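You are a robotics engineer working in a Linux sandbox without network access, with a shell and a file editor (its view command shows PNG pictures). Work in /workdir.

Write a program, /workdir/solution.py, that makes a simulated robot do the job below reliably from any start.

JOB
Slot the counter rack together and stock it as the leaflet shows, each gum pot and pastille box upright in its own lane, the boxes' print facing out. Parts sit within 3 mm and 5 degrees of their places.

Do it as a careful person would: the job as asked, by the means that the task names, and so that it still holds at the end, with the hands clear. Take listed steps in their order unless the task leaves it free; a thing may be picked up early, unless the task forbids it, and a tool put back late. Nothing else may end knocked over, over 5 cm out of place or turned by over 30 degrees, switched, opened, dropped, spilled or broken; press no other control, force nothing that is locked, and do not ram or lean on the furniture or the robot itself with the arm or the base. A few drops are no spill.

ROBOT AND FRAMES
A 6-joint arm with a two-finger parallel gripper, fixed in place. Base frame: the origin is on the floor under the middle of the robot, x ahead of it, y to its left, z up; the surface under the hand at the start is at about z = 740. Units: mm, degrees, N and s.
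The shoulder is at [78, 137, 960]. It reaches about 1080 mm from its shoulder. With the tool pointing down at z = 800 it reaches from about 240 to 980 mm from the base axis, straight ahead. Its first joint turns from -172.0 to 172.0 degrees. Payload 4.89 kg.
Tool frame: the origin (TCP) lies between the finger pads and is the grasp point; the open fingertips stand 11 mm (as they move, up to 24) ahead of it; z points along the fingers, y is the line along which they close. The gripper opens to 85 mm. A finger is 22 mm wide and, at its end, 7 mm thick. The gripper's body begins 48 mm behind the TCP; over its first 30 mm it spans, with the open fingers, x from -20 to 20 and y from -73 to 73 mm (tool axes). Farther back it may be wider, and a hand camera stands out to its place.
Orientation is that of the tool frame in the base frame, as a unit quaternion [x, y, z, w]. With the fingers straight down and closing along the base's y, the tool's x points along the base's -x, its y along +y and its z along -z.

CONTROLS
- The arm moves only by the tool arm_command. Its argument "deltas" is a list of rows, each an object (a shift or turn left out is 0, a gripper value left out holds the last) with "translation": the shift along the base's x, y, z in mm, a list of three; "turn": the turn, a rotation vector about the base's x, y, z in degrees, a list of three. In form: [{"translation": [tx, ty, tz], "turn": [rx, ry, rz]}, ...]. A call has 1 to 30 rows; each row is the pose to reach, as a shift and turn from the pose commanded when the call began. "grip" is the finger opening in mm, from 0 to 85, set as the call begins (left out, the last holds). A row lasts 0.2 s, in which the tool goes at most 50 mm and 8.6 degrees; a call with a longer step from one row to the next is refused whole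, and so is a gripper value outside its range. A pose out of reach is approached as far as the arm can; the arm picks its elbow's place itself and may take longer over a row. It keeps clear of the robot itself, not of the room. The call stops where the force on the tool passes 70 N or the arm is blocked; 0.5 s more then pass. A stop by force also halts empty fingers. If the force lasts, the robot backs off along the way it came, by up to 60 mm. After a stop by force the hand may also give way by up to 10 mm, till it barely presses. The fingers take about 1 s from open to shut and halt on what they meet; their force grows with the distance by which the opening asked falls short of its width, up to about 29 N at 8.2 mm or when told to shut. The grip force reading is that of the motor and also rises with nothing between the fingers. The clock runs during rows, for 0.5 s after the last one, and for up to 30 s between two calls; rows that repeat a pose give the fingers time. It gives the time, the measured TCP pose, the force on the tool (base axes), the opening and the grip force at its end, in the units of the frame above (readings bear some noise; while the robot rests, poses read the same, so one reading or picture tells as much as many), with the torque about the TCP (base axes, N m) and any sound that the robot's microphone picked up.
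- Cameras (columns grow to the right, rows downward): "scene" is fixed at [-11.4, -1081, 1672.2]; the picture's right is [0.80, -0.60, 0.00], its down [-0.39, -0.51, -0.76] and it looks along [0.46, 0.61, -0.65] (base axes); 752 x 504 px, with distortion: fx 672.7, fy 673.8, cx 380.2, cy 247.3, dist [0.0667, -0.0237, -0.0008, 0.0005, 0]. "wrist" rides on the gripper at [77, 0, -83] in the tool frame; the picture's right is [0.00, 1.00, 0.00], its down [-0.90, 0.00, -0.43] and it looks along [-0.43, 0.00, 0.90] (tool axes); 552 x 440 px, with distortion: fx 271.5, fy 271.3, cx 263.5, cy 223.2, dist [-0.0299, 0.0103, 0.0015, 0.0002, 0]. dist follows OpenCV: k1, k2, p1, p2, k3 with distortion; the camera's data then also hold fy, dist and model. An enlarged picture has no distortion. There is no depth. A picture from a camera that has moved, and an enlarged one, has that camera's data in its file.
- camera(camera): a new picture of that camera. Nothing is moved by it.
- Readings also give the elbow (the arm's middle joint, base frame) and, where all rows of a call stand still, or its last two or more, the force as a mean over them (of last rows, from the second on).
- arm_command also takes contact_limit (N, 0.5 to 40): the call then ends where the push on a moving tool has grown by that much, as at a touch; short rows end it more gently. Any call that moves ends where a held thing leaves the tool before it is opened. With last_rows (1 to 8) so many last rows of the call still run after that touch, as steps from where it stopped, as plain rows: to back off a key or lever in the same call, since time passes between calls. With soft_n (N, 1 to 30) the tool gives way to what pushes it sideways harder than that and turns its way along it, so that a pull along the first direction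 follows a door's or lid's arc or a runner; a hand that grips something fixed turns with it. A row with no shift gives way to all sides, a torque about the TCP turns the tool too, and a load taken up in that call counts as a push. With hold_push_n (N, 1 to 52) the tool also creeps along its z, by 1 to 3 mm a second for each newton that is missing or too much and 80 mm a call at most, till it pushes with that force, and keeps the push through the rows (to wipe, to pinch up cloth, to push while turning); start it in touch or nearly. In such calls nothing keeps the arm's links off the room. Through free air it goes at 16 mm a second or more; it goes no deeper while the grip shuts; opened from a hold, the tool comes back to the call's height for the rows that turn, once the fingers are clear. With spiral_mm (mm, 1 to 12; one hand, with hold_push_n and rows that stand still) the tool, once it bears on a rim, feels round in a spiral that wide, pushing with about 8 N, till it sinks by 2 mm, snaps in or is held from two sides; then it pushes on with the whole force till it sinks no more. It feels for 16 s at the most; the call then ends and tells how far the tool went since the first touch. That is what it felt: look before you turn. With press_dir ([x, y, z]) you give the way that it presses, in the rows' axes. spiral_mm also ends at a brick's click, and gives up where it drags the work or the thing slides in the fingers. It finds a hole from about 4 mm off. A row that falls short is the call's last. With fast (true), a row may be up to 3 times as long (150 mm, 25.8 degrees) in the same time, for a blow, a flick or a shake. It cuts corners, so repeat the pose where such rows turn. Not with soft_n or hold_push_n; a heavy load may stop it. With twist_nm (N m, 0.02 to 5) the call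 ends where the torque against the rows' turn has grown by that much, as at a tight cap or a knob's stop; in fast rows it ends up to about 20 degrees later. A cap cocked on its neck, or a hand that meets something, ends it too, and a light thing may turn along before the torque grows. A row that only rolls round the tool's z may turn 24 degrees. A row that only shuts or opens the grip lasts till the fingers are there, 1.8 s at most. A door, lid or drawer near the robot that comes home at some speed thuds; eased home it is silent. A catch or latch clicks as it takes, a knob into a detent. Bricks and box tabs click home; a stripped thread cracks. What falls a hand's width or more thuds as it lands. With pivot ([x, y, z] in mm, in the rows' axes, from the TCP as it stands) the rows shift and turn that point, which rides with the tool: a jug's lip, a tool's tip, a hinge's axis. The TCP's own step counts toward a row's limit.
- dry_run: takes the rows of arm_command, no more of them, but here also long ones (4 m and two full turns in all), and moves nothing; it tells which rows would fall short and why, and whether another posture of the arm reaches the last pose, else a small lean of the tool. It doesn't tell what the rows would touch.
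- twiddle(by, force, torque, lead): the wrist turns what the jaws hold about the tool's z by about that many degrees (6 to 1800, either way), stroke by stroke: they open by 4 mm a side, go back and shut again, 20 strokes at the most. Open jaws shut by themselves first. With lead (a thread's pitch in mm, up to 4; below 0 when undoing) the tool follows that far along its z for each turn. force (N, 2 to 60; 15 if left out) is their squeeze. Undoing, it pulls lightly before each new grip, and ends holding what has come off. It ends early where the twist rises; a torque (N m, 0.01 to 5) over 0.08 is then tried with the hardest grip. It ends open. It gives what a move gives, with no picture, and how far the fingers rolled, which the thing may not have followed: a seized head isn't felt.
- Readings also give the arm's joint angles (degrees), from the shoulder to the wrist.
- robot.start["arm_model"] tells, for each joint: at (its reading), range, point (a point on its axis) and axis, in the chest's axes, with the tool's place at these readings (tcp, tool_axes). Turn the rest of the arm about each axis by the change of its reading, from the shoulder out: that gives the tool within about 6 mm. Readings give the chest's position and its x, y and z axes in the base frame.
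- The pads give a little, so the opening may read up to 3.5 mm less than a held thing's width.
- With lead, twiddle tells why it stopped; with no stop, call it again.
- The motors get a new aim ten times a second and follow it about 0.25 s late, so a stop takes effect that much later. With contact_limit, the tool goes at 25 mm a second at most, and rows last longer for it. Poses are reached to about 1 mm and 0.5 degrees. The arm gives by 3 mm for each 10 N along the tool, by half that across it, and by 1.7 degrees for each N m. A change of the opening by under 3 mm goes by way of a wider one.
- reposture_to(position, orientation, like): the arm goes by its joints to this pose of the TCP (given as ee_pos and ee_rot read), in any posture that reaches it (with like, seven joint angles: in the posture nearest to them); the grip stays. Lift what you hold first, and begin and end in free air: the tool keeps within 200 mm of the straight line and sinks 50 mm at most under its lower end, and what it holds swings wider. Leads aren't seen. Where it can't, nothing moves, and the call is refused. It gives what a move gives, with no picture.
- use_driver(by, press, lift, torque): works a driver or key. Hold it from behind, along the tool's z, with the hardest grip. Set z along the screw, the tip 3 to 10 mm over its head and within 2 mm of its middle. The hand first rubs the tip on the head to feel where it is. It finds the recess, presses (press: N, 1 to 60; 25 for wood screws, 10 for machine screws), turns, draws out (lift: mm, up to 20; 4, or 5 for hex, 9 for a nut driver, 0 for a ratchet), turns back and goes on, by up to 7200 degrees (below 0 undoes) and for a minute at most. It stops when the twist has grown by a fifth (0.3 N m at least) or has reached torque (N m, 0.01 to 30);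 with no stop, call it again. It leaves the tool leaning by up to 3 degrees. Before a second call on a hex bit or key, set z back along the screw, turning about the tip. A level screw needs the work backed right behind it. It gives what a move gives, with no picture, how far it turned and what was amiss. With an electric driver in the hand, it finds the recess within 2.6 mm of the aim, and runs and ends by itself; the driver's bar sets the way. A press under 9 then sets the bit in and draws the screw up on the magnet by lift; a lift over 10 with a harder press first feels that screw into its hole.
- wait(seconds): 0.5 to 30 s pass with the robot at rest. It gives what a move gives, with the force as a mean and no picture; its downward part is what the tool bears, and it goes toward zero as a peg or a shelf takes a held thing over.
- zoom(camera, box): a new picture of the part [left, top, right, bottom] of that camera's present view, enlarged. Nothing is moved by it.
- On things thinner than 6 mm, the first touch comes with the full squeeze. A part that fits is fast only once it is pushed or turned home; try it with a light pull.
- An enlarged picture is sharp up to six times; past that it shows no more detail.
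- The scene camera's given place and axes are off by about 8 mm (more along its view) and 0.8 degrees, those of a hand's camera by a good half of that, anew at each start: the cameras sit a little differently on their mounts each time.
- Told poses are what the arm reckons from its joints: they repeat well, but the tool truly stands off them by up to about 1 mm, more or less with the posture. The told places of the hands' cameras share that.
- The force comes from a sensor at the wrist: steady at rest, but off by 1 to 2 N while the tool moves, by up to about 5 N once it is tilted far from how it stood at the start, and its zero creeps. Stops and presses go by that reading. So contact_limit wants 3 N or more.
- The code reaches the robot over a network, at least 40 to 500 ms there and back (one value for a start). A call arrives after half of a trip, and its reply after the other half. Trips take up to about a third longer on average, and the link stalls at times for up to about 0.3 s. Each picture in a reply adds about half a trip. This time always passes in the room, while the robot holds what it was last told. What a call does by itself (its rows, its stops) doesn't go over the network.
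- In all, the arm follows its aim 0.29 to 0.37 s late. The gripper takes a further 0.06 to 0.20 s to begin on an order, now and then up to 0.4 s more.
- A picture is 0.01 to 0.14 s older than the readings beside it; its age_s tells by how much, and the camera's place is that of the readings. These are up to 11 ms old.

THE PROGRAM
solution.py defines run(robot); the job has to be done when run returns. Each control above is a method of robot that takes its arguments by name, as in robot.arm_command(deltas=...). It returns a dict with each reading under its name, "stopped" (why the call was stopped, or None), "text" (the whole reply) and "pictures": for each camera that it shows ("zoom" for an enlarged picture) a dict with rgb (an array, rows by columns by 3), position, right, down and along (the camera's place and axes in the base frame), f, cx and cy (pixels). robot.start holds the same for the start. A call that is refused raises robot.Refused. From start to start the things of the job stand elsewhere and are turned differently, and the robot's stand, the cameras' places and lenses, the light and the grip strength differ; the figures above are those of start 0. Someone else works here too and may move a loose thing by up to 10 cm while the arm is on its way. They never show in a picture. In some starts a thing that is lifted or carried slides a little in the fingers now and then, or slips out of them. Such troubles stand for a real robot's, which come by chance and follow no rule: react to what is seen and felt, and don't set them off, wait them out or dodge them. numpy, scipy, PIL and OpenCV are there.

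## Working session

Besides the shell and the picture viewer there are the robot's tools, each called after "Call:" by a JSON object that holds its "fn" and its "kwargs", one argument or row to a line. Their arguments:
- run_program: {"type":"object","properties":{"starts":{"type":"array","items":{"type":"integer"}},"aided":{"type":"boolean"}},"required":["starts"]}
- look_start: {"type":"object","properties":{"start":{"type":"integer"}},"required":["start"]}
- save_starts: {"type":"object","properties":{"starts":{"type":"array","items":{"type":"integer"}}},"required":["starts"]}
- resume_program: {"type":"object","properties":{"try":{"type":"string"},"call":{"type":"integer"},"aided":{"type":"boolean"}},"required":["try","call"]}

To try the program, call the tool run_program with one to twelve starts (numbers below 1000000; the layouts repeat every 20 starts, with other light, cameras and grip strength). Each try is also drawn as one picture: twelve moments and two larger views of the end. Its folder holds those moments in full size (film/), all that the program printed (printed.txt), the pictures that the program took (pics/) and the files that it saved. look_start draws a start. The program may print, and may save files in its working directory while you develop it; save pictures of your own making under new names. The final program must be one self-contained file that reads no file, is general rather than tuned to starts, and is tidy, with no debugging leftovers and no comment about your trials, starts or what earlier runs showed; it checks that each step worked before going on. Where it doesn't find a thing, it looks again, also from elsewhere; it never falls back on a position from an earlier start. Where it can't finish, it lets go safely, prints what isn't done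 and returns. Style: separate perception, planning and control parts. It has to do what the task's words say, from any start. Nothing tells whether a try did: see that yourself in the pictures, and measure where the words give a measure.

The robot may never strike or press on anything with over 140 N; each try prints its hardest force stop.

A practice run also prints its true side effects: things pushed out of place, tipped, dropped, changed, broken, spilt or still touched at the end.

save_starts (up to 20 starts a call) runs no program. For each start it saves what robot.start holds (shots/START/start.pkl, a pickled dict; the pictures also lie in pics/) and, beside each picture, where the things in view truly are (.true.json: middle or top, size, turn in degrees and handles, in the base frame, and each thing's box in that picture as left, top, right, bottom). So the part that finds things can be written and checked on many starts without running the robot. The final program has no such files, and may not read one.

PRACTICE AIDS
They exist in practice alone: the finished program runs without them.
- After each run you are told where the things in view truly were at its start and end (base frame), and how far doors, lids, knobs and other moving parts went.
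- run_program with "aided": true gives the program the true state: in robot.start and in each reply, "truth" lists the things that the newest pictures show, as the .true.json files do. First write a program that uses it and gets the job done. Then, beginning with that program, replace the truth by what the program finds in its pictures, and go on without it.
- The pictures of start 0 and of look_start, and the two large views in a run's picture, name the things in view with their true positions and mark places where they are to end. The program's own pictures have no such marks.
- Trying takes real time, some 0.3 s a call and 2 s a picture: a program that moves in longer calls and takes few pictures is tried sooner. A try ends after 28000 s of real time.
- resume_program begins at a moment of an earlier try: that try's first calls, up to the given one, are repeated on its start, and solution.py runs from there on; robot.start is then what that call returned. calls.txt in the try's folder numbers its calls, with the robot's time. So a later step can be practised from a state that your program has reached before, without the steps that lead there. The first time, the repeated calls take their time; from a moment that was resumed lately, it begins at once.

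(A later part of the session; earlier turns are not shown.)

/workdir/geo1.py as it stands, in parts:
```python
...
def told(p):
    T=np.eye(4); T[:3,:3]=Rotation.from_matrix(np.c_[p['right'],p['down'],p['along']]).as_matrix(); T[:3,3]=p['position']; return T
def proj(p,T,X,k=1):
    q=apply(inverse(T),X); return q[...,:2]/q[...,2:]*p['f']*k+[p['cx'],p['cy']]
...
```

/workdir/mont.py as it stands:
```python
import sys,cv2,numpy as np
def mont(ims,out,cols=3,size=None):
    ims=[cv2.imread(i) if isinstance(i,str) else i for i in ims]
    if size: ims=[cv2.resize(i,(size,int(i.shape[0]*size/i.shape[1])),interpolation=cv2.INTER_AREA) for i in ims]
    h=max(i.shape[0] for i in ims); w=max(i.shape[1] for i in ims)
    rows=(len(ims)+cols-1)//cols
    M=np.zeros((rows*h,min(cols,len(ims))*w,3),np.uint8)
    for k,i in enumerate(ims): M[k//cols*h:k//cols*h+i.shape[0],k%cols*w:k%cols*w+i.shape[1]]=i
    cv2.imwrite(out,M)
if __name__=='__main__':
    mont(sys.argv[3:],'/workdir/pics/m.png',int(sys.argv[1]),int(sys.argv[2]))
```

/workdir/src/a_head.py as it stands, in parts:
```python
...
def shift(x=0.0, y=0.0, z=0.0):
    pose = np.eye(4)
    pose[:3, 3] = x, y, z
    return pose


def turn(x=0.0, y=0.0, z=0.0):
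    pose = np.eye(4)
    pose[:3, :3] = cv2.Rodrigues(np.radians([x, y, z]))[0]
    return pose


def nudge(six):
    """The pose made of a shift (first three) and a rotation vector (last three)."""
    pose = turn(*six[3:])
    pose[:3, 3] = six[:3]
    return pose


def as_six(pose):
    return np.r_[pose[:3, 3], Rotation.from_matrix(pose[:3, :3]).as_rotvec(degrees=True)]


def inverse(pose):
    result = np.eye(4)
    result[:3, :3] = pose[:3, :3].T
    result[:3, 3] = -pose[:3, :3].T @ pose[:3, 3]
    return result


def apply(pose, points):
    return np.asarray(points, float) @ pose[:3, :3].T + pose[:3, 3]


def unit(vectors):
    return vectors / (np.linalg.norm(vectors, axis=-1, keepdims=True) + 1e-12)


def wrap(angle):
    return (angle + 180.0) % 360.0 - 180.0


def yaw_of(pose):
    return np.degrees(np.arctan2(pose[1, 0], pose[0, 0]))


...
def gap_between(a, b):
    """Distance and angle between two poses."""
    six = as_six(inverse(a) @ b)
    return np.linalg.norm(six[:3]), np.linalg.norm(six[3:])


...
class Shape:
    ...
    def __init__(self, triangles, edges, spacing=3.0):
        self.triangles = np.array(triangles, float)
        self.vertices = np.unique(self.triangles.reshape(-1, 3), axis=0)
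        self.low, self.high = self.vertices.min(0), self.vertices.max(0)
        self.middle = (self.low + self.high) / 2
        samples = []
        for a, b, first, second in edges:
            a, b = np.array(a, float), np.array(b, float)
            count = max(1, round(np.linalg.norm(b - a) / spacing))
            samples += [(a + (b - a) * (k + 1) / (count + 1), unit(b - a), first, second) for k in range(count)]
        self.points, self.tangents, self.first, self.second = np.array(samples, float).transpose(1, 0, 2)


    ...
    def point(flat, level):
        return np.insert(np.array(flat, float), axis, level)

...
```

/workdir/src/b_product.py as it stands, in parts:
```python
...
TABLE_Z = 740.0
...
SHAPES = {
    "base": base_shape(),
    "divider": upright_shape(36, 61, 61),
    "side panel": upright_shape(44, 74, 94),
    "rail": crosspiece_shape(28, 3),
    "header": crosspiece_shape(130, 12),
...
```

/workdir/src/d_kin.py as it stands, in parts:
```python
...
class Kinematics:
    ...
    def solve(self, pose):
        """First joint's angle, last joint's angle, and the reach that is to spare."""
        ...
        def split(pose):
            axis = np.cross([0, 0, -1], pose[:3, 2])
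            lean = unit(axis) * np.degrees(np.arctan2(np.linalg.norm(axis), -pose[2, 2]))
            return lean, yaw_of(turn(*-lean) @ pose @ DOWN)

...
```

Call:
{"fn": "run_program", "kwargs": {
  "starts": [22,33,44,9,36,58],
  "aided": true
}}

```text
start 22: the program ran to its end; ended at 28 s after 19 calls; force stops 0; side effects: none; picture: runs/007_start22/film.png
truly, at the start (base frame, mm): rack base middle [637.0, -205.0, 761.0], turned 20.0 degrees; side panel middle [584.0, 114.0, 795.0], turned 20.0 degrees; lane divider middle [610.0, 43.0, 778.0], turned 20.0 degrees; lane divider middle [597.0, 79.0, 778.0], turned 20.0 degrees; side panel middle [624.0, 7.0, 795.0], turned 20.0 degrees; price rail middle [562.0, -384.0, 762.0], turned -3.0 degrees; price rail middle [560.0, -422.0, 762.0], turned -3.0 degrees; header board middle [558.0, -460.0, 813.0], turned -3.0 degrees; gum pot middle [677.0, -764.0, 775.0], turned 30.0 degrees; gum pot middle [693.0, -653.0, 775.0], turned -104.0 degrees; gum pot middle [606.0, -525.0, 775.0], turned 8.0 degrees; pastille box middle [864.0, 34.0, 780.0], turned -51.0 degrees; pastille box middle [710.0, 235.0, 780.0], turned -172.0 degrees; pastille box middle [844.0, -212.0, 780.0], turned 87.0 degrees; grooved stand middle [604.0, 61.0, 749.0], turned -70.0 degrees; grooved stand middle [560.0, -422.0, 749.0], turned -93.0 degrees
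truly, at the end (base frame, mm): rack base middle [637.0, -205.0, 761.0], turned 20.0 degrees; side panel middle [584.0, 114.0, 795.0], turned 20.0 degrees; lane divider middle [610.0, 43.0, 778.0], turned 20.0 degrees; lane divider middle [597.0, 79.0, 778.0], turned 20.0 degrees; side panel middle [624.0, 7.0, 795.0], turned 20.0 degrees; price rail middle [562.0, -384.0, 762.0], turned -3.0 degrees; price rail middle [560.0, -422.0, 762.0], turned -3.0 degrees; header board middle [558.0, -460.0, 813.0], turned -3.0 degrees; gum pot middle [677.0, -764.0, 775.0], turned 30.0 degrees; gum pot middle [693.0, -653.0, 775.0], turned -104.0 degrees; gum pot middle [606.0, -525.0, 775.0], turned 8.0 degrees; pastille box middle [864.0, 34.0, 780.0], turned -51.0 degrees; pastille box middle [710.0, 235.0, 780.0], turned -172.0 degrees; pastille box middle [844.0, -212.0, 780.0], turned 87.0 degrees; grooved stand middle [560.0, -422.0, 749.0], turned -93.0 degrees

start 33: the program ran to its end; ended at 31 s after 19 calls; force stops 1, the hardest at 106 N; side effects: none; picture: runs/007_start33/film.png
truly, at the start (base frame, mm): rack base middle [597.0, -282.0, 761.0], turned -1.0 degrees; side panel middle [451.0, -32.0, 795.0], turned 11.0 degrees; lane divider middle [466.0, -106.0, 778.0], turned 11.0 degrees; lane divider middle [458.0, -69.0, 778.0], turned 11.0 degrees; side panel middle [473.0, -144.0, 795.0], turned 11.0 degrees; price rail middle [668.0, -534.0, 762.0], turned -27.0 degrees; price rail middle [651.0, -568.0, 762.0], turned -27.0 degrees; header board middle [634.0, -602.0, 813.0], turned -27.0 degrees; gum pot middle [527.0, -766.0, 775.0], turned 163.0 degrees; gum pot middle [398.0, -585.0, 775.0], turned -118.0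 degrees; gum pot middle [770.0, -349.0, 775.0], turned -173.0 degrees; pastille box middle [791.0, -261.0, 780.0], turned -40.0 degrees; pastille box middle [762.0, -26.0, 780.0], turned -144.0 degrees; pastille box middle [760.0, -171.0, 780.0], turned 164.0 degrees; grooved stand middle [462.0, -88.0, 749.0], turned -79.0 degrees
truly, at the end (base frame, mm): rack base middle [597.0, -282.0, 761.0], turned -1.0 degrees; side panel middle [451.0, -32.0, 795.0], turned 11.0 degrees; lane divider middle [466.0, -106.0, 778.0], turned 11.0 degrees; lane divider middle [458.0, -69.0, 778.0], turned 11.0 degrees; side panel middle [473.0, -144.0, 795.0], turned 11.0 degrees; price rail middle [668.0, -534.0, 762.0], turned -27.0 degrees; price rail middle [651.0, -568.0, 762.0], turned -27.0 degrees; header board middle [634.0, -602.0, 813.0], turned -27.0 degrees; gum pot middle [527.0, -766.0, 775.0], turned 163.0 degrees; gum pot middle [398.0, -585.0, 775.0], turned -118.0 degrees; gum pot middle [770.0, -349.0, 775.0], turned -173.0 degrees; pastille box middle [791.0, -261.0, 780.0], turned -40.0 degrees; pastille box middle [762.0, -26.0, 780.0], turned -144.0 degrees; pastille box middle [760.0, -171.0, 780.0], turned 164.0 degrees; grooved stand middle [462.0, -88.0, 749.0], turned -79.0 degrees; grooved stand middle [651.0, -568.0, 749.0], turned -117.0 degrees
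short [ 441.28602202  344.77042618 1180.        ] clock: 9.7
ee_pos: [463.5, 286.3, 1182.7]
ee_rot: [-0.295, 0.954, 0.008, -0.041]
ft_force: [2.2, -5.5, 0.9]
ft_torque: [0.35, 0.15, -0.01]
grip_width: 75.1
finger_force: 0.1
joint angles: [19.1, 0.8, 0.0, 82.4, 78.5, 88.9, -15.4]
elbow: [62.9, 8.1, 1385.0]
joints allow a turn about the tool's z of: [190.0, -160.0]
chest position: [0.0, -0.2, 959.9]
chest axes: [[1.0, 0.0, -0.0001], [0.0, 1.0, 0.0002], [0.0001, -0.0002, 1.0]]
stops so far: 1, the hardest at 106 N
stopped in row 9: the force on the tool passed its limit at 106 N (the readings are from after the stop); the commanded pose is now the measured one

start 44: the program ran to its end; ended at 30 s after 19 calls; force stops 0; side effects: none; picture: runs/007_start44/film.png
truly, at the start (base frame, mm): rack base middle [550.0, -237.0, 761.0], turned -11.0 degrees; side panel middle [641.0, 107.0, 795.0], turned 23.0 degrees; lane divider middle [671.0, 37.0, 778.0], turned 23.0 degrees; lane divider middle [656.0, 72.0, 778.0], turned 23.0 degrees; side panel middle [686.0, 2.0, 795.0], turned 23.0 degrees; price rail middle [824.0, -314.0, 762.0], turned 35.0 degrees; price rail middle [845.0, -345.0, 762.0], turned 35.0 degrees; header board middle [867.0, -376.0, 813.0], turned 35.0 degrees; gum pot middle [610.0, -395.0, 775.0], turned -137.0 degrees; gum pot middle [892.0, -530.0, 775.0], turned -85.0 degrees; gum pot middle [681.0, -572.0, 775.0], turned 123.0 degrees; pastille box middle [750.0, -173.0, 780.0], turned -147.0 degrees; pastille box middle [661.0, 181.0, 780.0], turned 179.0 degrees; pastille box middle [831.0, 131.0, 780.0], turned 142.0 degrees; grooved stand middle [663.0, 54.0, 749.0], turned -67.0 degrees
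truly, at the end (base frame, mm): rack base middle [550.0, -237.0, 761.0], turned -11.0 degrees; side panel middle [641.0, 107.0, 795.0], turned 23.0 degrees; lane divider middle [671.0, 37.0, 778.0], turned 23.0 degrees; lane divider middle [656.0, 72.0, 778.0], turned 23.0 degrees; side panel middle [686.0, 2.0, 795.0], turned 23.0 degrees; price rail middle [824.0, -314.0, 762.0], turned 35.0 degrees; price rail middle [845.0, -345.0, 762.0], turned 35.0 degrees; header board middle [867.0, -376.0, 813.0], turned 35.0 degrees; gum pot middle [610.0, -395.0, 775.0], turned -137.0 degrees; gum pot middle [892.0, -530.0, 775.0], turned -85.0 degrees; gum pot middle [681.0, -572.0, 775.0], turned 123.0 degrees; pastille box middle [750.0, -173.0, 780.0], turned -147.0 degrees; pastille box middle [661.0, 181.0, 780.0], turned 179.0 degrees; pastille box middle [831.0, 131.0, 780.0], turned 142.0 degrees; grooved stand middle [845.0, -345.0, 749.0], turned -55.0 degrees

start 9: the program ran to its end; ended at 31 s after 19 calls; force stops 1, the hardest at 90 N; side effects: none; picture: runs/007_start9/film.png
truly, at the start (base frame, mm): rack base middle [622.0, -328.0, 761.0], turned -168.0 degrees; side panel middle [527.0, -47.0, 795.0], turned -20.0 degrees; lane divider middle [502.0, -118.0, 778.0], turned -20.0 degrees; lane divider middle [514.0, -83.0, 778.0], turned -20.0 degrees; side panel middle [489.0, -154.0, 795.0], turned -20.0 degrees; price rail middle [715.0, -541.0, 762.0], turned -6.0 degrees; price rail middle [711.0, -579.0, 762.0], turned -6.0 degrees; header board middle [708.0, -616.0, 813.0], turned -6.0 degrees; gum pot middle [649.0, -750.0, 775.0], turned -13.0 degrees; gum pot middle [512.0, -602.0, 775.0], turned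 -5.0 degrees; gum pot middle [813.0, -336.0, 775.0], turned 0.0 degrees; pastille box middle [835.0, -263.0, 780.0], turned 147.0 degrees; pastille box middle [570.0, 77.0, 780.0], turned -127.0 degrees; pastille box middle [765.0, -171.0, 780.0], turned -124.0 degrees; grooved stand middle [508.0, -101.0, 749.0], turned -110.0 degrees
truly, at the end (base frame, mm): rack base middle [622.0, -328.0, 761.0], turned -168.0 degrees; side panel middle [527.0, -47.0, 795.0], turned -20.0 degrees; lane divider middle [502.0, -118.0, 778.0], turned -20.0 degrees; lane divider middle [514.0, -83.0, 778.0], turned -20.0 degrees; side panel middle [489.0, -154.0, 795.0], turned -20.0 degrees; price rail middle [715.0, -541.0, 762.0], turned -6.0 degrees; price rail middle [711.0, -579.0, 762.0], turned -6.0 degrees; header board middle [708.0, -616.0, 813.0], turned -6.0 degrees; gum pot middle [649.0, -750.0, 775.0], turned -13.0 degrees; gum pot middle [512.0, -602.0, 775.0], turned -5.0 degrees; gum pot middle [813.0, -336.0, 775.0], turned 0.0 degrees; pastille box middle [835.0, -263.0, 780.0], turned 147.0 degrees; pastille box middle [570.0, 77.0, 780.0], turned -127.0 degrees; pastille box middle [765.0, -171.0, 780.0], turned -124.0 degrees; grooved stand middle [711.0, -579.0, 749.0], turned -96.0 degrees; grooved stand middle [508.0, -101.0, 749.0], turned -110.0 degrees
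short [ 441.28602202  344.77042618 1180.        ] clock: 9.5
ee_pos: [463.3, 284.2, 1182.8]
ee_rot: [-0.289, 0.957, 0.001, -0.039]
ft_force: [0.8, -5.9, 4.0]
ft_torque: [0.41, 0.06, 0.07]
grip_width: 76.5
finger_force: 0.0
joint angles: [19.3, 0.6, 0.0, 82.5, 78.7, 89.7, -14.4]
elbow: [62.1, 8.3, 1385.1]
joints allow a turn about the tool's z of: [190.0, -160.0]
chest position: [0.0, -0.0, 960.1]
chest axes: [[1.0, 0.0, 0.0], [0.0, 1.0, 0.0002], [0.0, -0.0002, 1.0]]
stops so far: 1, the hardest at 90 N
stopped in row 9: the force on the tool passed its limit at 90 N (the readings are from after the stop); the commanded pose is now the measured one

start 36: the program ran to its end; ended at 30 s after 19 calls; force stops 0; side effects: none; picture: runs/007_start36/film.png
truly, at the start (base frame, mm): rack base middle [519.0, -132.0, 761.0], turned -83.0 degrees; side panel middle [610.0, 152.0, 795.0], turned 32.0 degrees; lane divider middle [650.0, 88.0, 778.0], turned 32.0 degrees; lane divider middle [630.0, 120.0, 778.0], turned 32.0 degrees; side panel middle [670.0, 55.0, 795.0], turned 32.0 degrees; price rail middle [633.0, -357.0, 762.0], turned 37.0 degrees; price rail middle [656.0, -387.0, 762.0], turned 37.0 degrees; header board middle [679.0, -418.0, 813.0], turned 37.0 degrees; gum pot middle [609.0, -545.0, 775.0], turned -12.0 degrees; gum pot middle [701.0, -220.0, 775.0], turned -82.0 degrees; gum pot middle [407.0, -429.0, 775.0], turned 55.0 degrees; pastille box middle [888.0, 159.0, 780.0], turned 155.0 degrees; pastille box middle [644.0, 265.0, 780.0], turned -22.0 degrees; pastille box middle [773.0, -110.0, 780.0], turned 151.0 degrees
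truly, at the end (base frame, mm): rack base middle [519.0, -132.0, 761.0], turned -83.0 degrees; side panel middle [610.0, 152.0, 795.0], turned 32.0 degrees; lane divider middle [650.0, 88.0, 778.0], turned 32.0 degrees; lane divider middle [630.0, 120.0, 778.0], turned 32.0 degrees; side panel middle [670.0, 55.0, 795.0], turned 32.0 degrees; price rail middle [633.0, -357.0, 762.0], turned 37.0 degrees; price rail middle [656.0, -387.0, 762.0], turned 37.0 degrees; header board middle [679.0, -418.0, 813.0], turned 37.0 degrees; gum pot middle [609.0, -545.0, 775.0], turned -12.0 degrees; gum pot middle [701.0, -220.0, 775.0], turned -82.0 degrees; gum pot middle [407.0, -429.0, 775.0], turned 55.0 degrees; pastille box middle [888.0, 159.0, 780.0], turned 155.0 degrees; pastille box middle [644.0, 265.0, 780.0], turned -22.0 degrees; pastille box middle [773.0, -110.0, 780.0], turned 151.0 degrees; grooved stand middle [656.0, -387.0, 749.0], turned -53.0 degrees

start 58: the program ran to its end; ended at 33 s after 19 calls; force stops 0; side effects: none; picture: runs/007_start58/film.png
truly, at the start (base frame, mm): rack base middle [531.0, -221.0, 761.0], turned -179.0 degrees; side panel middle [441.0, 35.0, 795.0], turned 33.0 degrees; lane divider middle [483.0, -29.0, 778.0], turned 33.0 degrees; lane divider middle [462.0, 3.0, 778.0], turned 33.0 degrees; side panel middle [504.0, -60.0, 795.0], turned 33.0 degrees; price rail middle [561.0, -348.0, 762.0], turned 9.0 degrees; price rail middle [567.0, -385.0, 762.0], turned 9.0 degrees; header board middle [573.0, -423.0, 813.0], turned 9.0 degrees; gum pot middle [654.0, -607.0, 775.0], turned -81.0 degrees; gum pot middle [787.0, -503.0, 775.0], turned -62.0 degrees; gum pot middle [525.0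, -504.0, 775.0], turned -110.0 degrees; pastille box middle [613.0, 247.0, 780.0], turned -47.0 degrees; pastille box middle [631.0, 32.0, 780.0], turned 79.0 degrees; pastille box middle [676.0, -94.0, 780.0], turned -9.0 degrees; grooved stand middle [472.0, -13.0, 749.0], turned -57.0 degrees
truly, at the end (base frame, mm): rack base middle [531.0, -221.0, 761.0], turned -179.0 degrees; side panel middle [441.0, 35.0, 795.0], turned 33.0 degrees; lane divider middle [483.0, -29.0, 778.0], turned 33.0 degrees; lane divider middle [462.0, 3.0, 778.0], turned 33.0 degrees; side panel middle [504.0, -60.0, 795.0], turned 33.0 degrees; price rail middle [561.0, -348.0, 762.0], turned 9.0 degrees; price rail middle [567.0, -385.0, 762.0], turned 9.0 degrees; header board middle [573.0, -423.0, 813.0], turned 9.0 degrees; gum pot middle [654.0, -607.0, 775.0], turned -81.0 degrees; gum pot middle [787.0, -503.0, 775.0], turned -62.0 degrees; gum pot middle [525.0, -504.0, 775.0], turned -110.0 degrees; pastille box middle [613.0, 247.0, 780.0], turned -47.0 degrees; pastille box middle [631.0, 32.0, 780.0], turned 79.0 degrees; pastille box middle [676.0, -94.0, 780.0], turned -9.0 degrees; grooved stand middle [567.0, -385.0, 749.0], turned -81.0 degrees; grooved stand middle [472.0, -13.0, 749.0], turned -57.0 degrees
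```

```bash
cd /workdir
ls runs/007_start33/film; python3 -c "
import pickle,glob,cv2
from mont import mont
L=pickle.load(open('runs/007_start33/log.pkl','rb'))['log']
mont([sorted(glob.glob('runs/007_start33/film/*'))[4]]+[L[i]['rgb'][...,::-1] for i in (2,4,6,9,10)],'pics/m.png',3,520)"
```

```text
00_0s.png
01_0s.png
02_6s.png
03_6s.png
04_14s.png
05_14s.png
06_23s.png
07_23s.png
08_28s.png
09_28s.png
10_31s.png
11_31s.png
```

View /workdir/pics/m.png

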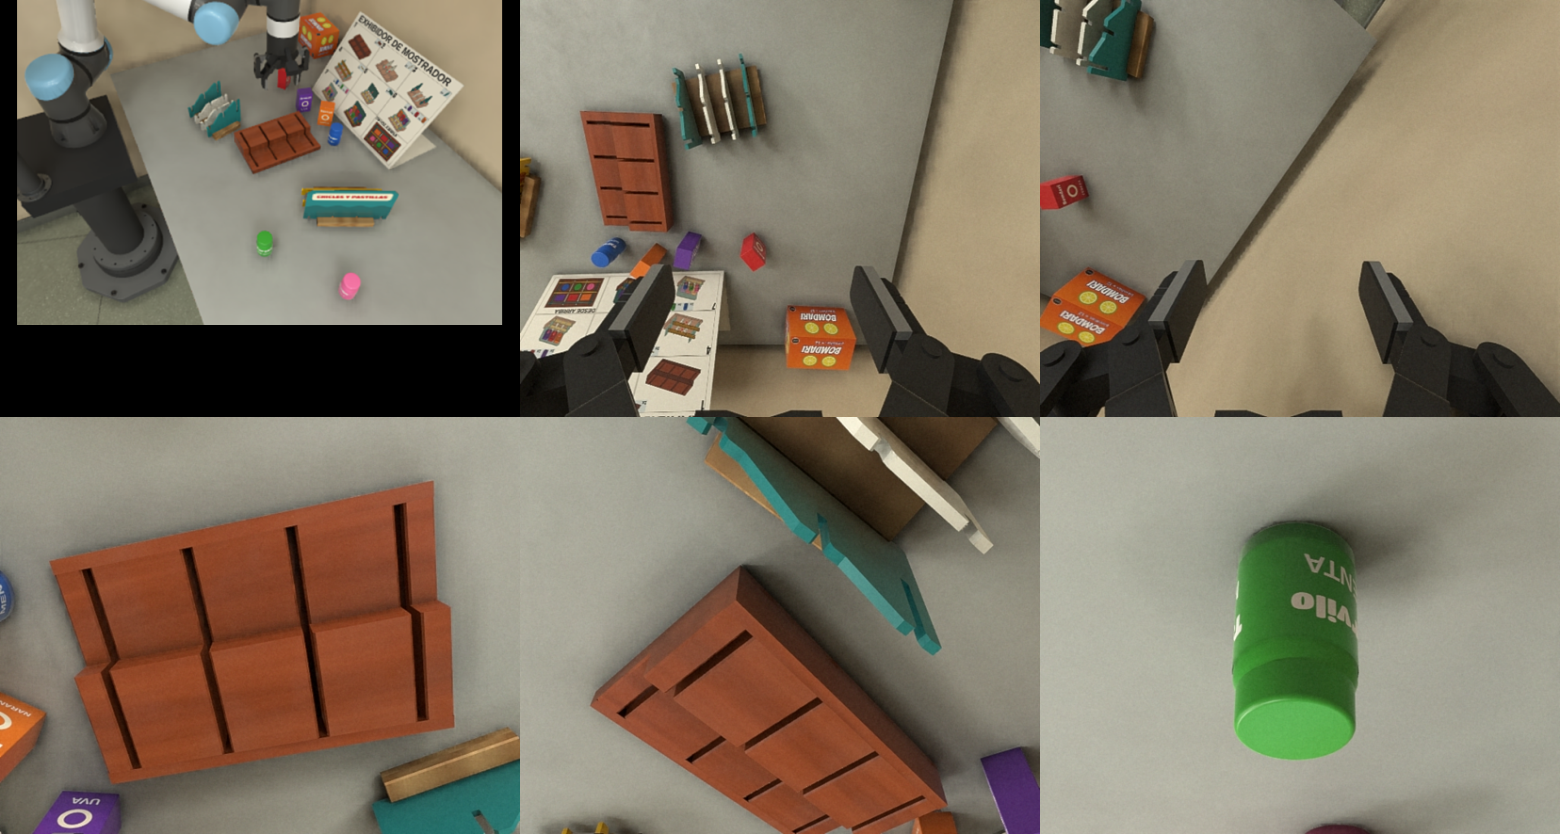

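```bash
cd /workdir
cat > col.py <<'EOF'
from geo1 import *
import json,collections
S=collections.defaultdict(list); faces=[]
for i in range(20):
    s=pickle.load(open(f'shots/{i}/start.pkl','rb')); tr=json.load(open(f'shots/{i}/pics/000_scene.true.json'))['things']
    for cam in ('scene','wrist'):
        p=s['pictures'][cam]; K=np.array([[p['f'],0,p['cx']],[0,p['fy'],p['cy']],[0,0,1]]); im=cv2.undistort(p['rgb'],K,p['dist']).astype('f4')
        f=(im[:260] if cam=='wrist' else im[200:,200:]).reshape(-1,3); sat=1-f.min(1)/(f.max(1)+1); g=np.median(f[(sat<.25)&(f.max(1)>70)],0)
        hsv=cv2.cvtColor(cv2.GaussianBlur(im/g,(0,0),.7),cv2.COLOR_RGB2HSV); cnt=collections.Counter()
        for t in tr:
            n=t['name']; cnt[n]+=1
            if n in('gum pot','pastille box'): n+=str(cnt[n])
            P=apply(shift(*t['centre'])@turn(z=t['yaw']),np.array([[a,b,c] for a in(-.5,.5) for b in(-.5,.5) for c in(-.5,.5)])*t['size'])
            uv=proj(p,told(p),P)
            if cam=='wrist' and uv[:,1].max()>265: continue
            m=np.zeros(im.shape[:2],'u1'); cv2.fillConvexPoly(m,cv2.convexHull(uv.astype('i4')),1)
            k=cv2.erode((hsv[...,1]>.33).astype('u1'),np.ones((3,3)))&m; v=hsv[k>0]
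            if n=='price rail': v=v[(v[:,0]>36)&(v[:,0]<70)]
            if n=='grooved stand': v=v[(v[:,0]>15)&(v[:,0]<42)]
            if n in('side panel','header board'): v=v[(v[:,0]>130)&(v[:,0]<200)]
            if len(v)>30: v[v[:,0]>300,0]-=360; S[n].append(np.percentile(v,[15,50,85],axis=0))
for n,v in S.items():
    v=np.array(v); print(n,len(v),*[(c,np.round([np.percentile(v[:,0,k],10),np.median(v[:,1,k]),np.percentile(v[:,2,k],90)],2)) for k,c in enumerate('hsv')])
EOF
python3 col.py
```

```text
rack base 29 ('h', array([12.5 , 16.11, 17.19])) ('s', array([0.54, 0.69, 0.76])) ('v', array([0.49, 0.8 , 1.1 ]))
side panel 56 ('h', array([172.55, 183.66, 186.22])) ('s', array([0.39, 0.6 , 0.7 ])) ('v', array([0.37, 0.56, 0.91]))
lane divider 51 ('h', array([ 28.6 , 182.13, 185.69])) ('s', array([0.43, 0.62, 0.71])) ('v', array([0.29, 0.58, 0.76]))
gum pot1 23 ('h', array([-32.21, -28.54, -19.28])) ('s', array([0.45, 0.53, 0.58])) ('v', array([0.81, 1.47, 1.66]))
gum pot2 25 ('h', array([110.27, 116.29, 119.01])) ('s', array([0.51, 0.61, 0.65])) ('v', array([0.54, 1.02, 1.13]))
gum pot3 23 ('h', array([219.04, 220.28, 222.51])) ('s', array([0.55, 0.74, 0.78])) ('v', array([0.62, 1.24, 1.45]))
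pastille box1 24 ('h', array([19.57, 22.45, 24.13])) ('s', array([0.52, 0.73, 0.82])) ('v', array([0.89, 1.23, 1.48]))
pastille box2 25 ('h', array([-3.34, -1.15, 18.33])) ('s', array([0.5 , 0.73, 0.8 ])) ('v', array([0.7 , 0.99, 1.29]))
pastille box3 24 ('h', array([189.  , 266.45, 270.4 ])) ('s', array([0.5 , 0.59, 0.66])) ('v', array([0.52, 0.87, 1.14]))
grooved stand 34 ('h', array([28.3 , 31.04, 37.  ])) ('s', array([0.42, 0.49, 0.78])) ('v', array([0.3 , 0.69, 0.97]))
price rail 36 ('h', array([37.14, 43.12, 45.88])) ('s', array([0.61, 0.78, 0.94])) ('v', array([0.5 , 0.9 , 1.38]))
header board 17 ('h', array([172.08, 185.45, 188.3 ])) ('s', array([0.37, 0.49, 0.62])) ('v', array([0.52, 0.76, 0.89]))
leaflet 1 ('h', array([11.71, 18.59, 34.17])) ('s', array([0.5 , 0.59, 0.81])) ('v', array([0.55, 0.71, 0.92]))
```

```bash
cd /workdir; cat >> src/b_product.py <<'EOF'
@dataclass(eq=False)
class Thing:
    """A thing on the table, in a holder (a stand, the rack) or in the hand."""
    kind: str
    colour: str
    local: np.ndarray = field(default_factory=shift)
    holder: object = None
    load: list = field(default_factory=list)

    @property
    def name(self):
        return f"{self.colour} {self.kind}"

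    @property
    def shape(self):
        return SHAPES[self.kind]

    @property
    def pose(self):
        return self.holder.pose @ self.local if self.holder else self.local

    @pose.setter
    def pose(self, pose):
        self.local = inverse(self.holder.pose) @ pose if self.holder else pose

    @property
    def centre(self):
        return apply(self.pose, self.shape.middle)

    def hand_to(self, holder, local=None):
        pose = self.pose if local is None else holder.pose @ local
        if self.holder:
            self.holder.load.remove(self)
        if holder:
            holder.load.append(self)
        self.holder = holder
        self.pose = pose

    def members(self):
        """The thing and what it holds, each with its pose in the thing's frame."""
        return [(self, np.eye(4))] + [(part, part.local) for part in self.load]


def fingertip(opening):
    """How far the fingertips stand ahead of the TCP."""
    return np.sqrt(57.15 ** 2 - (opening / 2 - 5.3) ** 2) - 32.7


def finger_blocks(opening):
    """The fingers and their links as (xs, ys, zs) blocks in the tool frame."""
    tip, inner = fingertip(opening), opening / 2
    outer = 62 + inner / 4
    one_side = [(11, inner, inner + 7, tip - 38, tip), (7.5, inner, inner + 13.5, tip - 38, tip - 6),
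                (14, inner, inner + 30, tip - 48, tip - 37), (14, inner, (inner + 32 + outer) / 2, -43, tip - 48),
                (20, inner / 2, inner + 16, -60, tip - 58), (14, 0, outer, -85, -43), (20, 0, 42, -95, -48)]
    return [((-x, x), sorted((s * y0, s * y1)), (z0, z1)) for x, y0, y1, z0, z1 in one_side for s in (-1, 1)]


HOUSING_BLOCKS = [((-38, 38), (-40, 40), (-190, -92)), ((38, 100), (-14, 14), (-125, -78)),
                  ((-55, -30), (-14, 14), (-120, -80)), ((-45, 45), (-45, 45), (-300, -190))]


EOF
sed -i 's/count = max(1, round(np.linalg.norm(b - a) \/ spacing))/count = int(np.linalg.norm(b - a) \/ spacing) + 1/' src/a_head.py
cat > src/c_see.py <<'EOF'
# ================================================================ perception

HUES = {"brown": (15, 5.5), "orange": (23.5, 5), "wood": (32, 6), "yellow": (45, 9), "green": (116, 25),
        "teal": (181, 20), "blue": (221, 14), "purple": (267, 20), "pink": (332, 13), "red": (358, 9)}


def likeness(rgb, colour):
    """How well white-balanced pixels (the table is 1, 1, 1) match a colour, from 0 to 1."""
    hue, saturation, value = cv2.split(cv2.cvtColor(np.float32(rgb), cv2.COLOR_RGB2HSV))
    if colour == "white":
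        return np.clip((0.32 - saturation) / 0.12, 0, 1) * np.clip((value - 0.6) / 0.5, 0, 1)
    middle, width = HUES[colour]
    return (np.exp(-np.square(np.square(wrap(hue - middle) / width))) * np.clip((saturation - 0.25) / 0.15, 0, 1)
            * np.clip((value - 0.12) / 0.1, 0, 1))


def camera_pose(picture):
    pose = shift(*picture["position"])
    pose[:3, :3] = Rotation.from_matrix(np.c_[picture["right"], picture["down"], picture["along"]]).as_matrix()
    return pose


def table_colour(picture):
    pixels = picture["rgb"].reshape(-1, 3).astype(np.float32)
    pixels = pixels[(pixels.max(1) > 70) & (pixels.max(1) < 250)]
    saturation = 1 - pixels.min(1) / pixels.max(1)
    return np.median(pixels[saturation < max(0.25, np.percentile(saturation, 40))], axis=0)


class View:
    """A white-balanced picture without distortion, and the camera that took it."""

    def __init__(self, picture, white, correction, hand=()):
        self.f, self.middle = picture["f"], np.array([picture["cx"], picture["cy"]])
        rgb = np.ascontiguousarray(picture["rgb"])
        if "dist" in picture:
            lens = np.array([[self.f, 0, picture["cx"]], [0, self.f, picture["cy"]], [0, 0, 1]])
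            rgb = cv2.undistort(rgb, lens, np.array(picture["dist"], float))
        self.rgb = np.float32(rgb / white)
        self.size = np.array(rgb.shape[1::-1])
        self.told = camera_pose(picture)
        self.pose = self.told @ correction
        self.hand = np.reshape(hand, (-1, 3, 3))
        self.masks = {}

    @property
    def eye(self):
        return self.pose[:3, 3]

    def mask(self, colour):
        if colour not in self.masks:
            self.masks[colour] = likeness(cv2.GaussianBlur(self.rgb, (0, 0), 0.8), colour)
        return self.masks[colour]

    def project(self, points):
        local = apply(inverse(self.pose), points)
        return local[..., :2] / np.maximum(local[..., 2:], 1.0) * self.f + self.middle

    def on_level(self, pixel, z):
        ray = self.pose[:3, :3] @ np.r_[(pixel - self.middle) / self.f, 1]
        return self.eye + ray * (z - self.eye[2]) / min(ray[2], -1e-3)

    def scale(self, point):
        """Pixels per mm at a point."""
        return self.f / max(apply(inverse(self.pose), point)[2], 30.0)

    def shows(self, points, triangles=()):
        """Which points lie in the picture and are hidden neither by the triangles nor by the hand."""
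        pixels = self.project(points)
        shown = np.all((pixels > 4) & (pixels < self.size - 5), axis=1)
        corners = np.concatenate([np.reshape(triangles, (-1, 3, 3)), self.hand]) - self.eye
        corners = corners[np.abs(np.linalg.det(corners)) > 1.0]
        if len(corners) and shown.any():
            weights = np.linalg.inv(corners.transpose(0, 2, 1)) @ (points[shown] - self.eye).T
            shown[shown] = ~((weights.min(1) >= 0) & (weights.sum(1) > 1.006)).any(0)
        return shown

    def paint(self, canvas, triangles, value, corner=(0, 0)):
        for triangle in np.int32(np.clip(self.project(triangles) - corner, -4000, 4000) * 8):
            cv2.fillConvexPoly(canvas, triangle, value, shift=3)
        return canvas

    def blank(self):
        return np.zeros(self.size[::-1], np.uint8)


def triangles_of(things):
    return np.concatenate([np.empty((0, 3, 3))] + [apply(t.pose, t.shape.triangles) for t in things])


class Edges:
    """The edges of a thing that a view should show, and the search for them across their direction."""

    STEP = 0.5

    def __init__(self, view, members, pose, others):
        self.view = view
        hiding = np.concatenate([triangles_of(others)] + [apply(pose @ at, t.shape.triangles) for t, at in members])
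        eye, up = apply(inverse(pose), view.eye), pose[2, :3]
        rows, colours = [], []
        for thing, at in members:
            shape = thing.shape
            points = apply(at, shape.points)
            tangents, first, second = (v @ at[:3, :3].T for v in (shape.tangents, shape.first, shape.second))
            sight = unit(eye - points)
            facing = np.array([(first * sight).sum(1), (second * sight).sum(1)])
            crease = facing.min(0) > 0
            swap = np.where(crease, second @ up > first @ up, facing[1] > facing[0])[:, None]
            face, beyond = np.where(swap, second, first), np.where(swap, first, second)
            usable = ((face * sight).sum(1) > 0.1) & (~crease | ((face - beyond) @ up > 0.4))
            if thing.colour == "white":
                usable &= face @ up > 0.5
            outward = beyond - (face * beyond).sum(1, keepdims=True) * face
            rows.append(np.stack([points, tangents, unit(outward)], 1)[usable])
            colours += [thing.colour] * usable.sum()
        rows = np.concatenate(rows)
        shown = view.shows(apply(pose, rows[:, 0]), hiding)
        self.points, self.tangents, self.outward = rows[shown].transpose(1, 0, 2)
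        self.colours = np.array(colours)[shown]

    def scan(self, pose, frame, reach):
        """Edge strength by offset in pixels, and how each offset changes as the thing moves in a frame."""
        view, points = self.view, apply(pose, self.points)
        pixels = view.project(points)
        along = unit(view.project(apply(pose, self.points + 0.1 * self.tangents)) - pixels)
        across = along[:, ::-1] * [1, -1]
        across *= np.sign(((view.project(apply(pose, self.points + 0.1 * self.outward)) - pixels) * across)
                          .sum(1, keepdims=True))
        offsets = np.arange(-int(reach) - 4, int(reach) + 4.1, self.STEP)
        spots = np.float32(pixels[:, None] + offsets[:, None] * across[:, None])
        lines = np.mean([cv2.remap(view.rgb, spots + np.float32(k * along[:, None]), None, cv2.INTER_LINEAR,
                                   borderMode=cv2.BORDER_REPLICATE) for k in (-1.5, -0.5, 0.5, 1.5)], axis=0)
        smooth = gaussian_filter1d(lines, 1.6, axis=1)
        change = gaussian_filter1d(lines, 1.6, axis=1, order=1) / self.STEP
        alike = np.zeros(lines.shape[:2])
        for colour in set(self.colours):
            alike[self.colours == colour] = likeness(smooth[self.colours == colour], colour)
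        darker = change.sum(2) < 0
        gate = np.minimum(2 * np.roll(alike, 4, 1), 1) * np.where(darker, 1, np.clip(2 - 2.5 * np.roll(alike, -4, 1), 0, 1))
        gate[:, :4] = gate[:, -4:] = 0

        local = apply(inverse(view.pose), points)
        pull = np.c_[across, -(across * local[:, :2]).sum(1) / local[:, 2]] * (view.f / local[:, 2:])
        pull = pull @ view.pose[:3, :3].T @ frame[:3, :3]
        slopes = np.c_[pull, np.radians(np.cross(apply(inverse(frame), points), pull))]
        return offsets, np.linalg.norm(change, axis=2), gate, slopes

    def sweep(self, pose, frame, spread, scale):
        """The best move on a grid over the three least certain directions."""
        leverage = np.abs(self.scan(pose, frame, 1)[3]).max(0) * spread * 2
        axes = np.argsort(-leverage)[:3]
        offsets, contrast, gate, slopes = self.scan(pose, frame, min(np.linalg.norm(leverage[axes]), 70))
        counts = np.clip(np.ceil(leverage[axes] / 1.2), 1, 10)
        blur = np.max(leverage[axes] / counts) * 0.6 / self.STEP
        strength = gaussian_filter1d(np.tanh(contrast / 0.08) * gate, blur, axis=1)
        strength[:, [0, -1]] = 0
        grid = np.stack(np.meshgrid(*[np.arange(-n, n + 1) / n for n in counts]), -1).reshape(-1, 3)
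        moves = grid * spread[axes] * 2
        index = np.float32(moves) @ np.float32(slopes[:, axes].T / self.STEP) + len(offsets) / 2
        score = strength[np.arange(len(slopes)), np.clip(index, 0, len(offsets) - 1).astype(np.int16)].mean(1)
        best = np.zeros(6)
        best[axes] = moves[np.argmax(score * (1 - 0.004 * np.square(grid).sum(1)))]
        return best

    def nearest(self, pose, frame, reach):
        """For each edge point the offset of the likeliest edge, whether there is one, and the slopes."""
        offsets, contrast, gate, slopes = self.scan(pose, frame, reach)
        before, after = np.roll(contrast, 1, 1), np.roll(contrast, -1, 1)
        merit = ((contrast >= before) & (contrast > after) & (contrast * gate > 0.012) & (np.abs(offsets) <= reach)) \
            * np.sqrt(contrast) * gate * np.exp(-np.square(offsets / reach))
        at = np.arange(len(merit)), merit.argmax(1)
        bend = np.minimum(before[at] - 2 * contrast[at] + after[at], -1e-6)
        exact = offsets[at[1]] + self.STEP * np.clip((before[at] - after[at]) / bend / 2, -1, 1)
        return exact, (merit[at] > 0) * np.tanh(contrast[at] / 0.04), slopes


@dataclass
class Fit:
    pose: np.ndarray
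    edges: float = 0.0
    cover: float = 0.0

    @property
    def score(self):
        return self.edges * self.cover

    @property
    def good(self):
        return self.edges > 0.5 and self.cover > 0.5


def fit(view, thing, pose, spread, others=(), frame=None, alone=False):
    """Fits a thing's edges to a view. The spread is the doubt in shift and turn, in the frame's axes."""
    members = thing.members()[:1] if alone else thing.members()
    spread = np.array(spread, float)
    frame = pose if frame is None else frame
    scale = view.scale(apply(pose, thing.shape.middle))

    def moved(six):
        return frame @ nudge(six) @ inverse(frame) @ pose

    def carried(six):
        return frame @ shift(*six[:3])

    move = np.zeros(6)
    for share in (1.0, 0.3):
        edges = Edges(view, members, moved(move), others)
        if len(edges.points) < 12:
            return Fit(pose)
        move += edges.sweep(moved(move), carried(move), spread * share, scale)
    grain = max(1.0, 0.35 * scale)
    for reach in np.array([4, 3, 2.5, 2, 2, 2]) * grain:
        offsets, found, slopes = edges.nearest(moved(move), carried(move), reach)
        weights = found / (1 + np.square(3 * offsets / reach)) / (0.7 * grain) ** 2
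        move += np.linalg.solve(slopes.T * weights @ slopes + np.diag(spread ** -2),
                                slopes.T @ (weights * offsets) - move / spread ** 2)
    matched = np.mean((found > 0) & (np.abs(offsets) < 1.3 * grain))
    return Fit(moved(move), matched, colour_cover(view, members, moved(move), others))


def colour_cover(view, members, pose, others):
    """The share of the visible surface that has the right colour."""
    placed = [apply(pose @ at, thing.shape.triangles) for thing, at in members]
    hiding = np.concatenate([triangles_of(others)] + placed)
    random, values = np.random.default_rng(0), [[0.0]]
    for (thing, _), triangles in zip(members, placed):
        normals = np.cross(triangles[:, 1] - triangles[:, 0], triangles[:, 2] - triangles[:, 0])
        areas = np.abs((normals * unit(triangles[:, 0] - view.eye)).sum(1))
        chosen = triangles[random.choice(len(areas), 400, p=areas / areas.sum())]
        points = (chosen * random.dirichlet([1, 1, 1], 400)[:, :, None]).sum(1)
        columns, rows = np.int32(view.project(points[view.shows(points, hiding)]) + 0.5).T
        values.append(np.minimum(2 * view.mask(thing.colour)[rows, columns], 1))
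    return np.concatenate(values).mean()


def outline_matches(view, thing, rests, key):
    """Poses, best first, at which a thing's outline matches a patch of the key colour."""
    members = thing.members()
    corners = np.concatenate([apply(at, t.shape.vertices) for t, at in members])
    radius = np.linalg.norm(np.ptp(corners, axis=0)) / 2
    unseen = view.paint(view.blank(), view.hand, 1) > 0
    patches = np.uint8((view.mask(key) > 0.5) & ~unseen)
    level = apply(rests[0], corners)[:, 2].mean()
    bridge = 2 * int(0.2 * radius * view.scale(view.on_level(view.size / 2, level))) + 1
    count, labels = cv2.connectedComponents(cv2.dilate(cv2.medianBlur(patches, 3), np.ones((bridge, bridge))))
    seeds = []
    for label in range(1, count):
        pixels = np.argwhere((labels == label) & (patches > 0))[:, ::-1]
        seed = view.on_level(pixels.mean(0), level)
        share = len(pixels) / (radius * view.scale(seed)) ** 2
        if share > 0.04 and np.hypot(*seed[:2]) < 1400:
            seeds.append((share, seed))

    matches = []
    for _, seed in sorted(seeds, key=lambda s: -s[0])[:5]:
        half = int(min(1.5 * radius * view.scale(seed), 450)) + 4
        shrink = max(1, half // 45)
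        half -= half % shrink
        pixel = np.int32(view.project(seed))

        def small(image):
            return cv2.resize(np.float32(image), None, fx=1 / shrink, fy=1 / shrink, interpolation=cv2.INTER_AREA)

        window = np.float32([[1, 0, 2 * half - pixel[0]], [0, 1, 2 * half - pixel[1]]])
        masks = {t.colour: small(cv2.warpAffine(np.where(unseen, 0.3, view.mask(t.colour)), window,
                                                (4 * half, 4 * half), borderValue=0.3))
                 for t, _ in members if t.colour != "white" or key == "white"}
        for rest in rests:
            pose = shift(*(seed - apply(rest, corners).mean(0))[:2]) @ rest
            canvas = np.zeros((2 * half, 2 * half), np.uint8)
            order = [members[0]] + sorted(members[1:], key=lambda m: -np.linalg.norm((pose @ m[1])[:3, 3] - view.eye))
            for part, at in order:
                number = list(masks).index(part.colour) + 1 if part.colour in masks else 0
                view.paint(canvas, apply(pose @ at, part.shape.triangles), number, pixel - half)
            scores = 0
            for number, mask in enumerate(masks.values(), 1):
                inside = small(canvas == number)
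                band = cv2.dilate(inside, np.ones((9, 9))) - inside
                template = inside / (inside.sum() + 1) - band / (band.sum() + 1)
                scores = scores + cv2.matchTemplate(mask, template, cv2.TM_CCORR) / len(masks)
            _, score, _, spot = cv2.minMaxLoc(scores)
            found = view.on_level(view.project(seed) + np.array(spot) * shrink - half, level)
            matches.append((score, shift(*(found - seed)) @ pose))
    return sorted(matches, key=lambda m: -m[0])


def standing_poses(kind):
    turns = {"pot": [0], "box": range(0, 180, 12)}.get(kind, range(0, 360, 10))
    return [shift(z=TABLE_Z) @ turn(z=yaw) for yaw in turns]


def search(view, thing, rests, others=(), doubt=1.0):
    """Finds a thing anywhere in a view, resting on the table in one of the given ways."""
    key = thing.load[-1].colour if thing.colour == "wood" and thing.load else thing.colour
    matches = outline_matches(view, thing, rests, key)
    tried, best, best_score = [], Fit(thing.pose), 0.0
    for score, pose in matches:
        if score < max(0.35, 0.7 * matches[0][0]) or len(tried) == 4:
            break
        if any(np.all(np.less(gap_between(pose, other), (25, 15))) for other in tried):
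            continue
        tried.append(pose)
        frame = shift(*apply(pose, thing.shape.middle)) @ turn(z=yaw_of(pose))
        found = fit(view, thing, pose, (3, 3, 0.5 * doubt, 0.1 * doubt, 0.1 * doubt, 4), others, frame)
        if found.score * score > best_score:
            best, best_score = found, found.score * score
    return best


EOF
cat > dv.py <<'EOF'
import glob,pickle,json,time,os
for f in sorted(glob.glob('/workdir/src/[a-y]_*.py')): exec(compile(open(f).read(),f,'exec'))
from mont import mont
np.set_printoptions(suppress=True,precision=2,linewidth=200)
def mk():
    T={'base':Thing('base','brown'),'ps':Thing('panel stand','wood'),'rs':Thing('rail stand','wood')}
    for k,c,y in(('divider','white',-19),('divider','white',19),('side panel','teal',-57),('side panel','teal',57)): Thing(k,c).hand_to(T['ps'],shift(0,y,8))
    for k,c,y in(('rail','yellow',38),('rail','yellow',0),('header','teal',-38)): Thing(k,c).hand_to(T['rs'],shift(0,y,8))
    for c in('pink','green','blue'): T[c]=Thing('pot',c)
    for c in('orange','red','purple'): T[c]=Thing('box',c)
    return T
def truths(tr):
    g=lambda n:[t for t in tr if t['name']==n]; P=lambda ts:shift(*np.mean([t['centre'][:2] for t in ts],0),740)@turn(z=ts[0]['yaw'])
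    D={'base':P(g('rack base')),'ps':P(g('side panel')),'rs':P(g('price rail')[1:])}
    for c,t in zip(('pink','green','blue'),g('gum pot')): D[c]=P([t])
    for c,t in zip(('orange','red','purple'),g('pastille box')): D[c]=P([t])
    return D
def overlay(view,items,im=None,k=1):
    if im is None: im=cv2.resize(np.uint8(np.clip(view.rgb[...,::-1]*.55,0,1)**.75*255),None,fx=k,fy=k,interpolation=cv2.INTER_CUBIC)
    for th,pose,*o in items:
        e=Edges(view,th.members(),pose,o[0] if o else [])
        for u in (view.project(apply(pose,e.points))+.5)*k: cv2.circle(im,(int(u[0]),int(u[1])),0 if k==1 else 1,(255,0,255),-1)
    return im
EOF
cat > t1.py <<'EOF'
from dv import *
for i in range(20):
    s=pickle.load(open(f'shots/{i}/start.pkl','rb')); D=truths(json.load(open(f'shots/{i}/pics/000_scene.true.json'))['things'])
    p=s['pictures']['scene']; v=View(p,table_colour(p),np.eye(4)); t0=time.time(); out=''
    for n,t in mk().items():
        f=search(v,t,standing_poses(t.kind),doubt=8); e=as_six(inverse(D[n])@f.pose); a=e[5] if t.kind!='pot' else 0
        if t.kind=='box': a=wrap(2*a)/2
        d=np.hypot(*e[:2])
        if n=='base' or d>45 or abs(a)>8 or not f.good: out+=' | %s %.0f %.0f° e%.2f c%.2f'%(n,d,a,f.edges,f.cover)
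    print(i,'%.1fs'%(time.time()-t0),out)
EOF
OMP_NUM_THREADS=1 python3 t1.py
```

```text
0 2.3s  | base 15 -1° e0.99 c0.93
1 1.8s  | base 18 -0° e0.97 c0.98 | orange 46 -1° e0.83 c0.83 | purple 45 1° e0.86 c0.81
2 2.1s  | base 35 0° e0.98 c0.93 | orange 48 5° e0.84 c0.91 | red 50 -5° e0.93 c0.98
3 2.6s  | base 10 0° e1.00 c0.93
4 2.4s  | base 12 -1° e1.00 c0.98
5 2.4s  | base 22 1° e0.99 c0.96
6 2.1s  | base 10 -1° e0.99 c0.96
7 1.9s  | base 14 -1° e1.00 c0.97
8 2.2s  | base 11 -0° e1.00 c0.97
9 2.0s  | base 6 1° e0.96 c0.93
10 2.2s  | base 2 0° e0.97 c0.91 | rs 881 -2° e0.00 c0.00
11 2.3s  | base 16 -0° e0.97 c0.95 | orange 47 3° e0.93 c1.00 | red 51 0° e1.00 c1.00
12 2.1s  | base 23 -1° e0.92 c0.95
13 2.0s  | base 5 0° e1.00 c0.96
14 1.7s  | base 3 -0° e0.96 c0.94
15 2.1s  | base 16 -0° e0.98 c0.94
16 1.9s  | base 6 1° e0.99 c0.98
17 1.8s  | base 17 0° e0.98 c0.98
18 2.2s  | base 11 -0° e0.95 c0.96
19 2.1s  | base 7 0° e0.93 c0.91 | orange 532 -55° e0.30 c0.51
```

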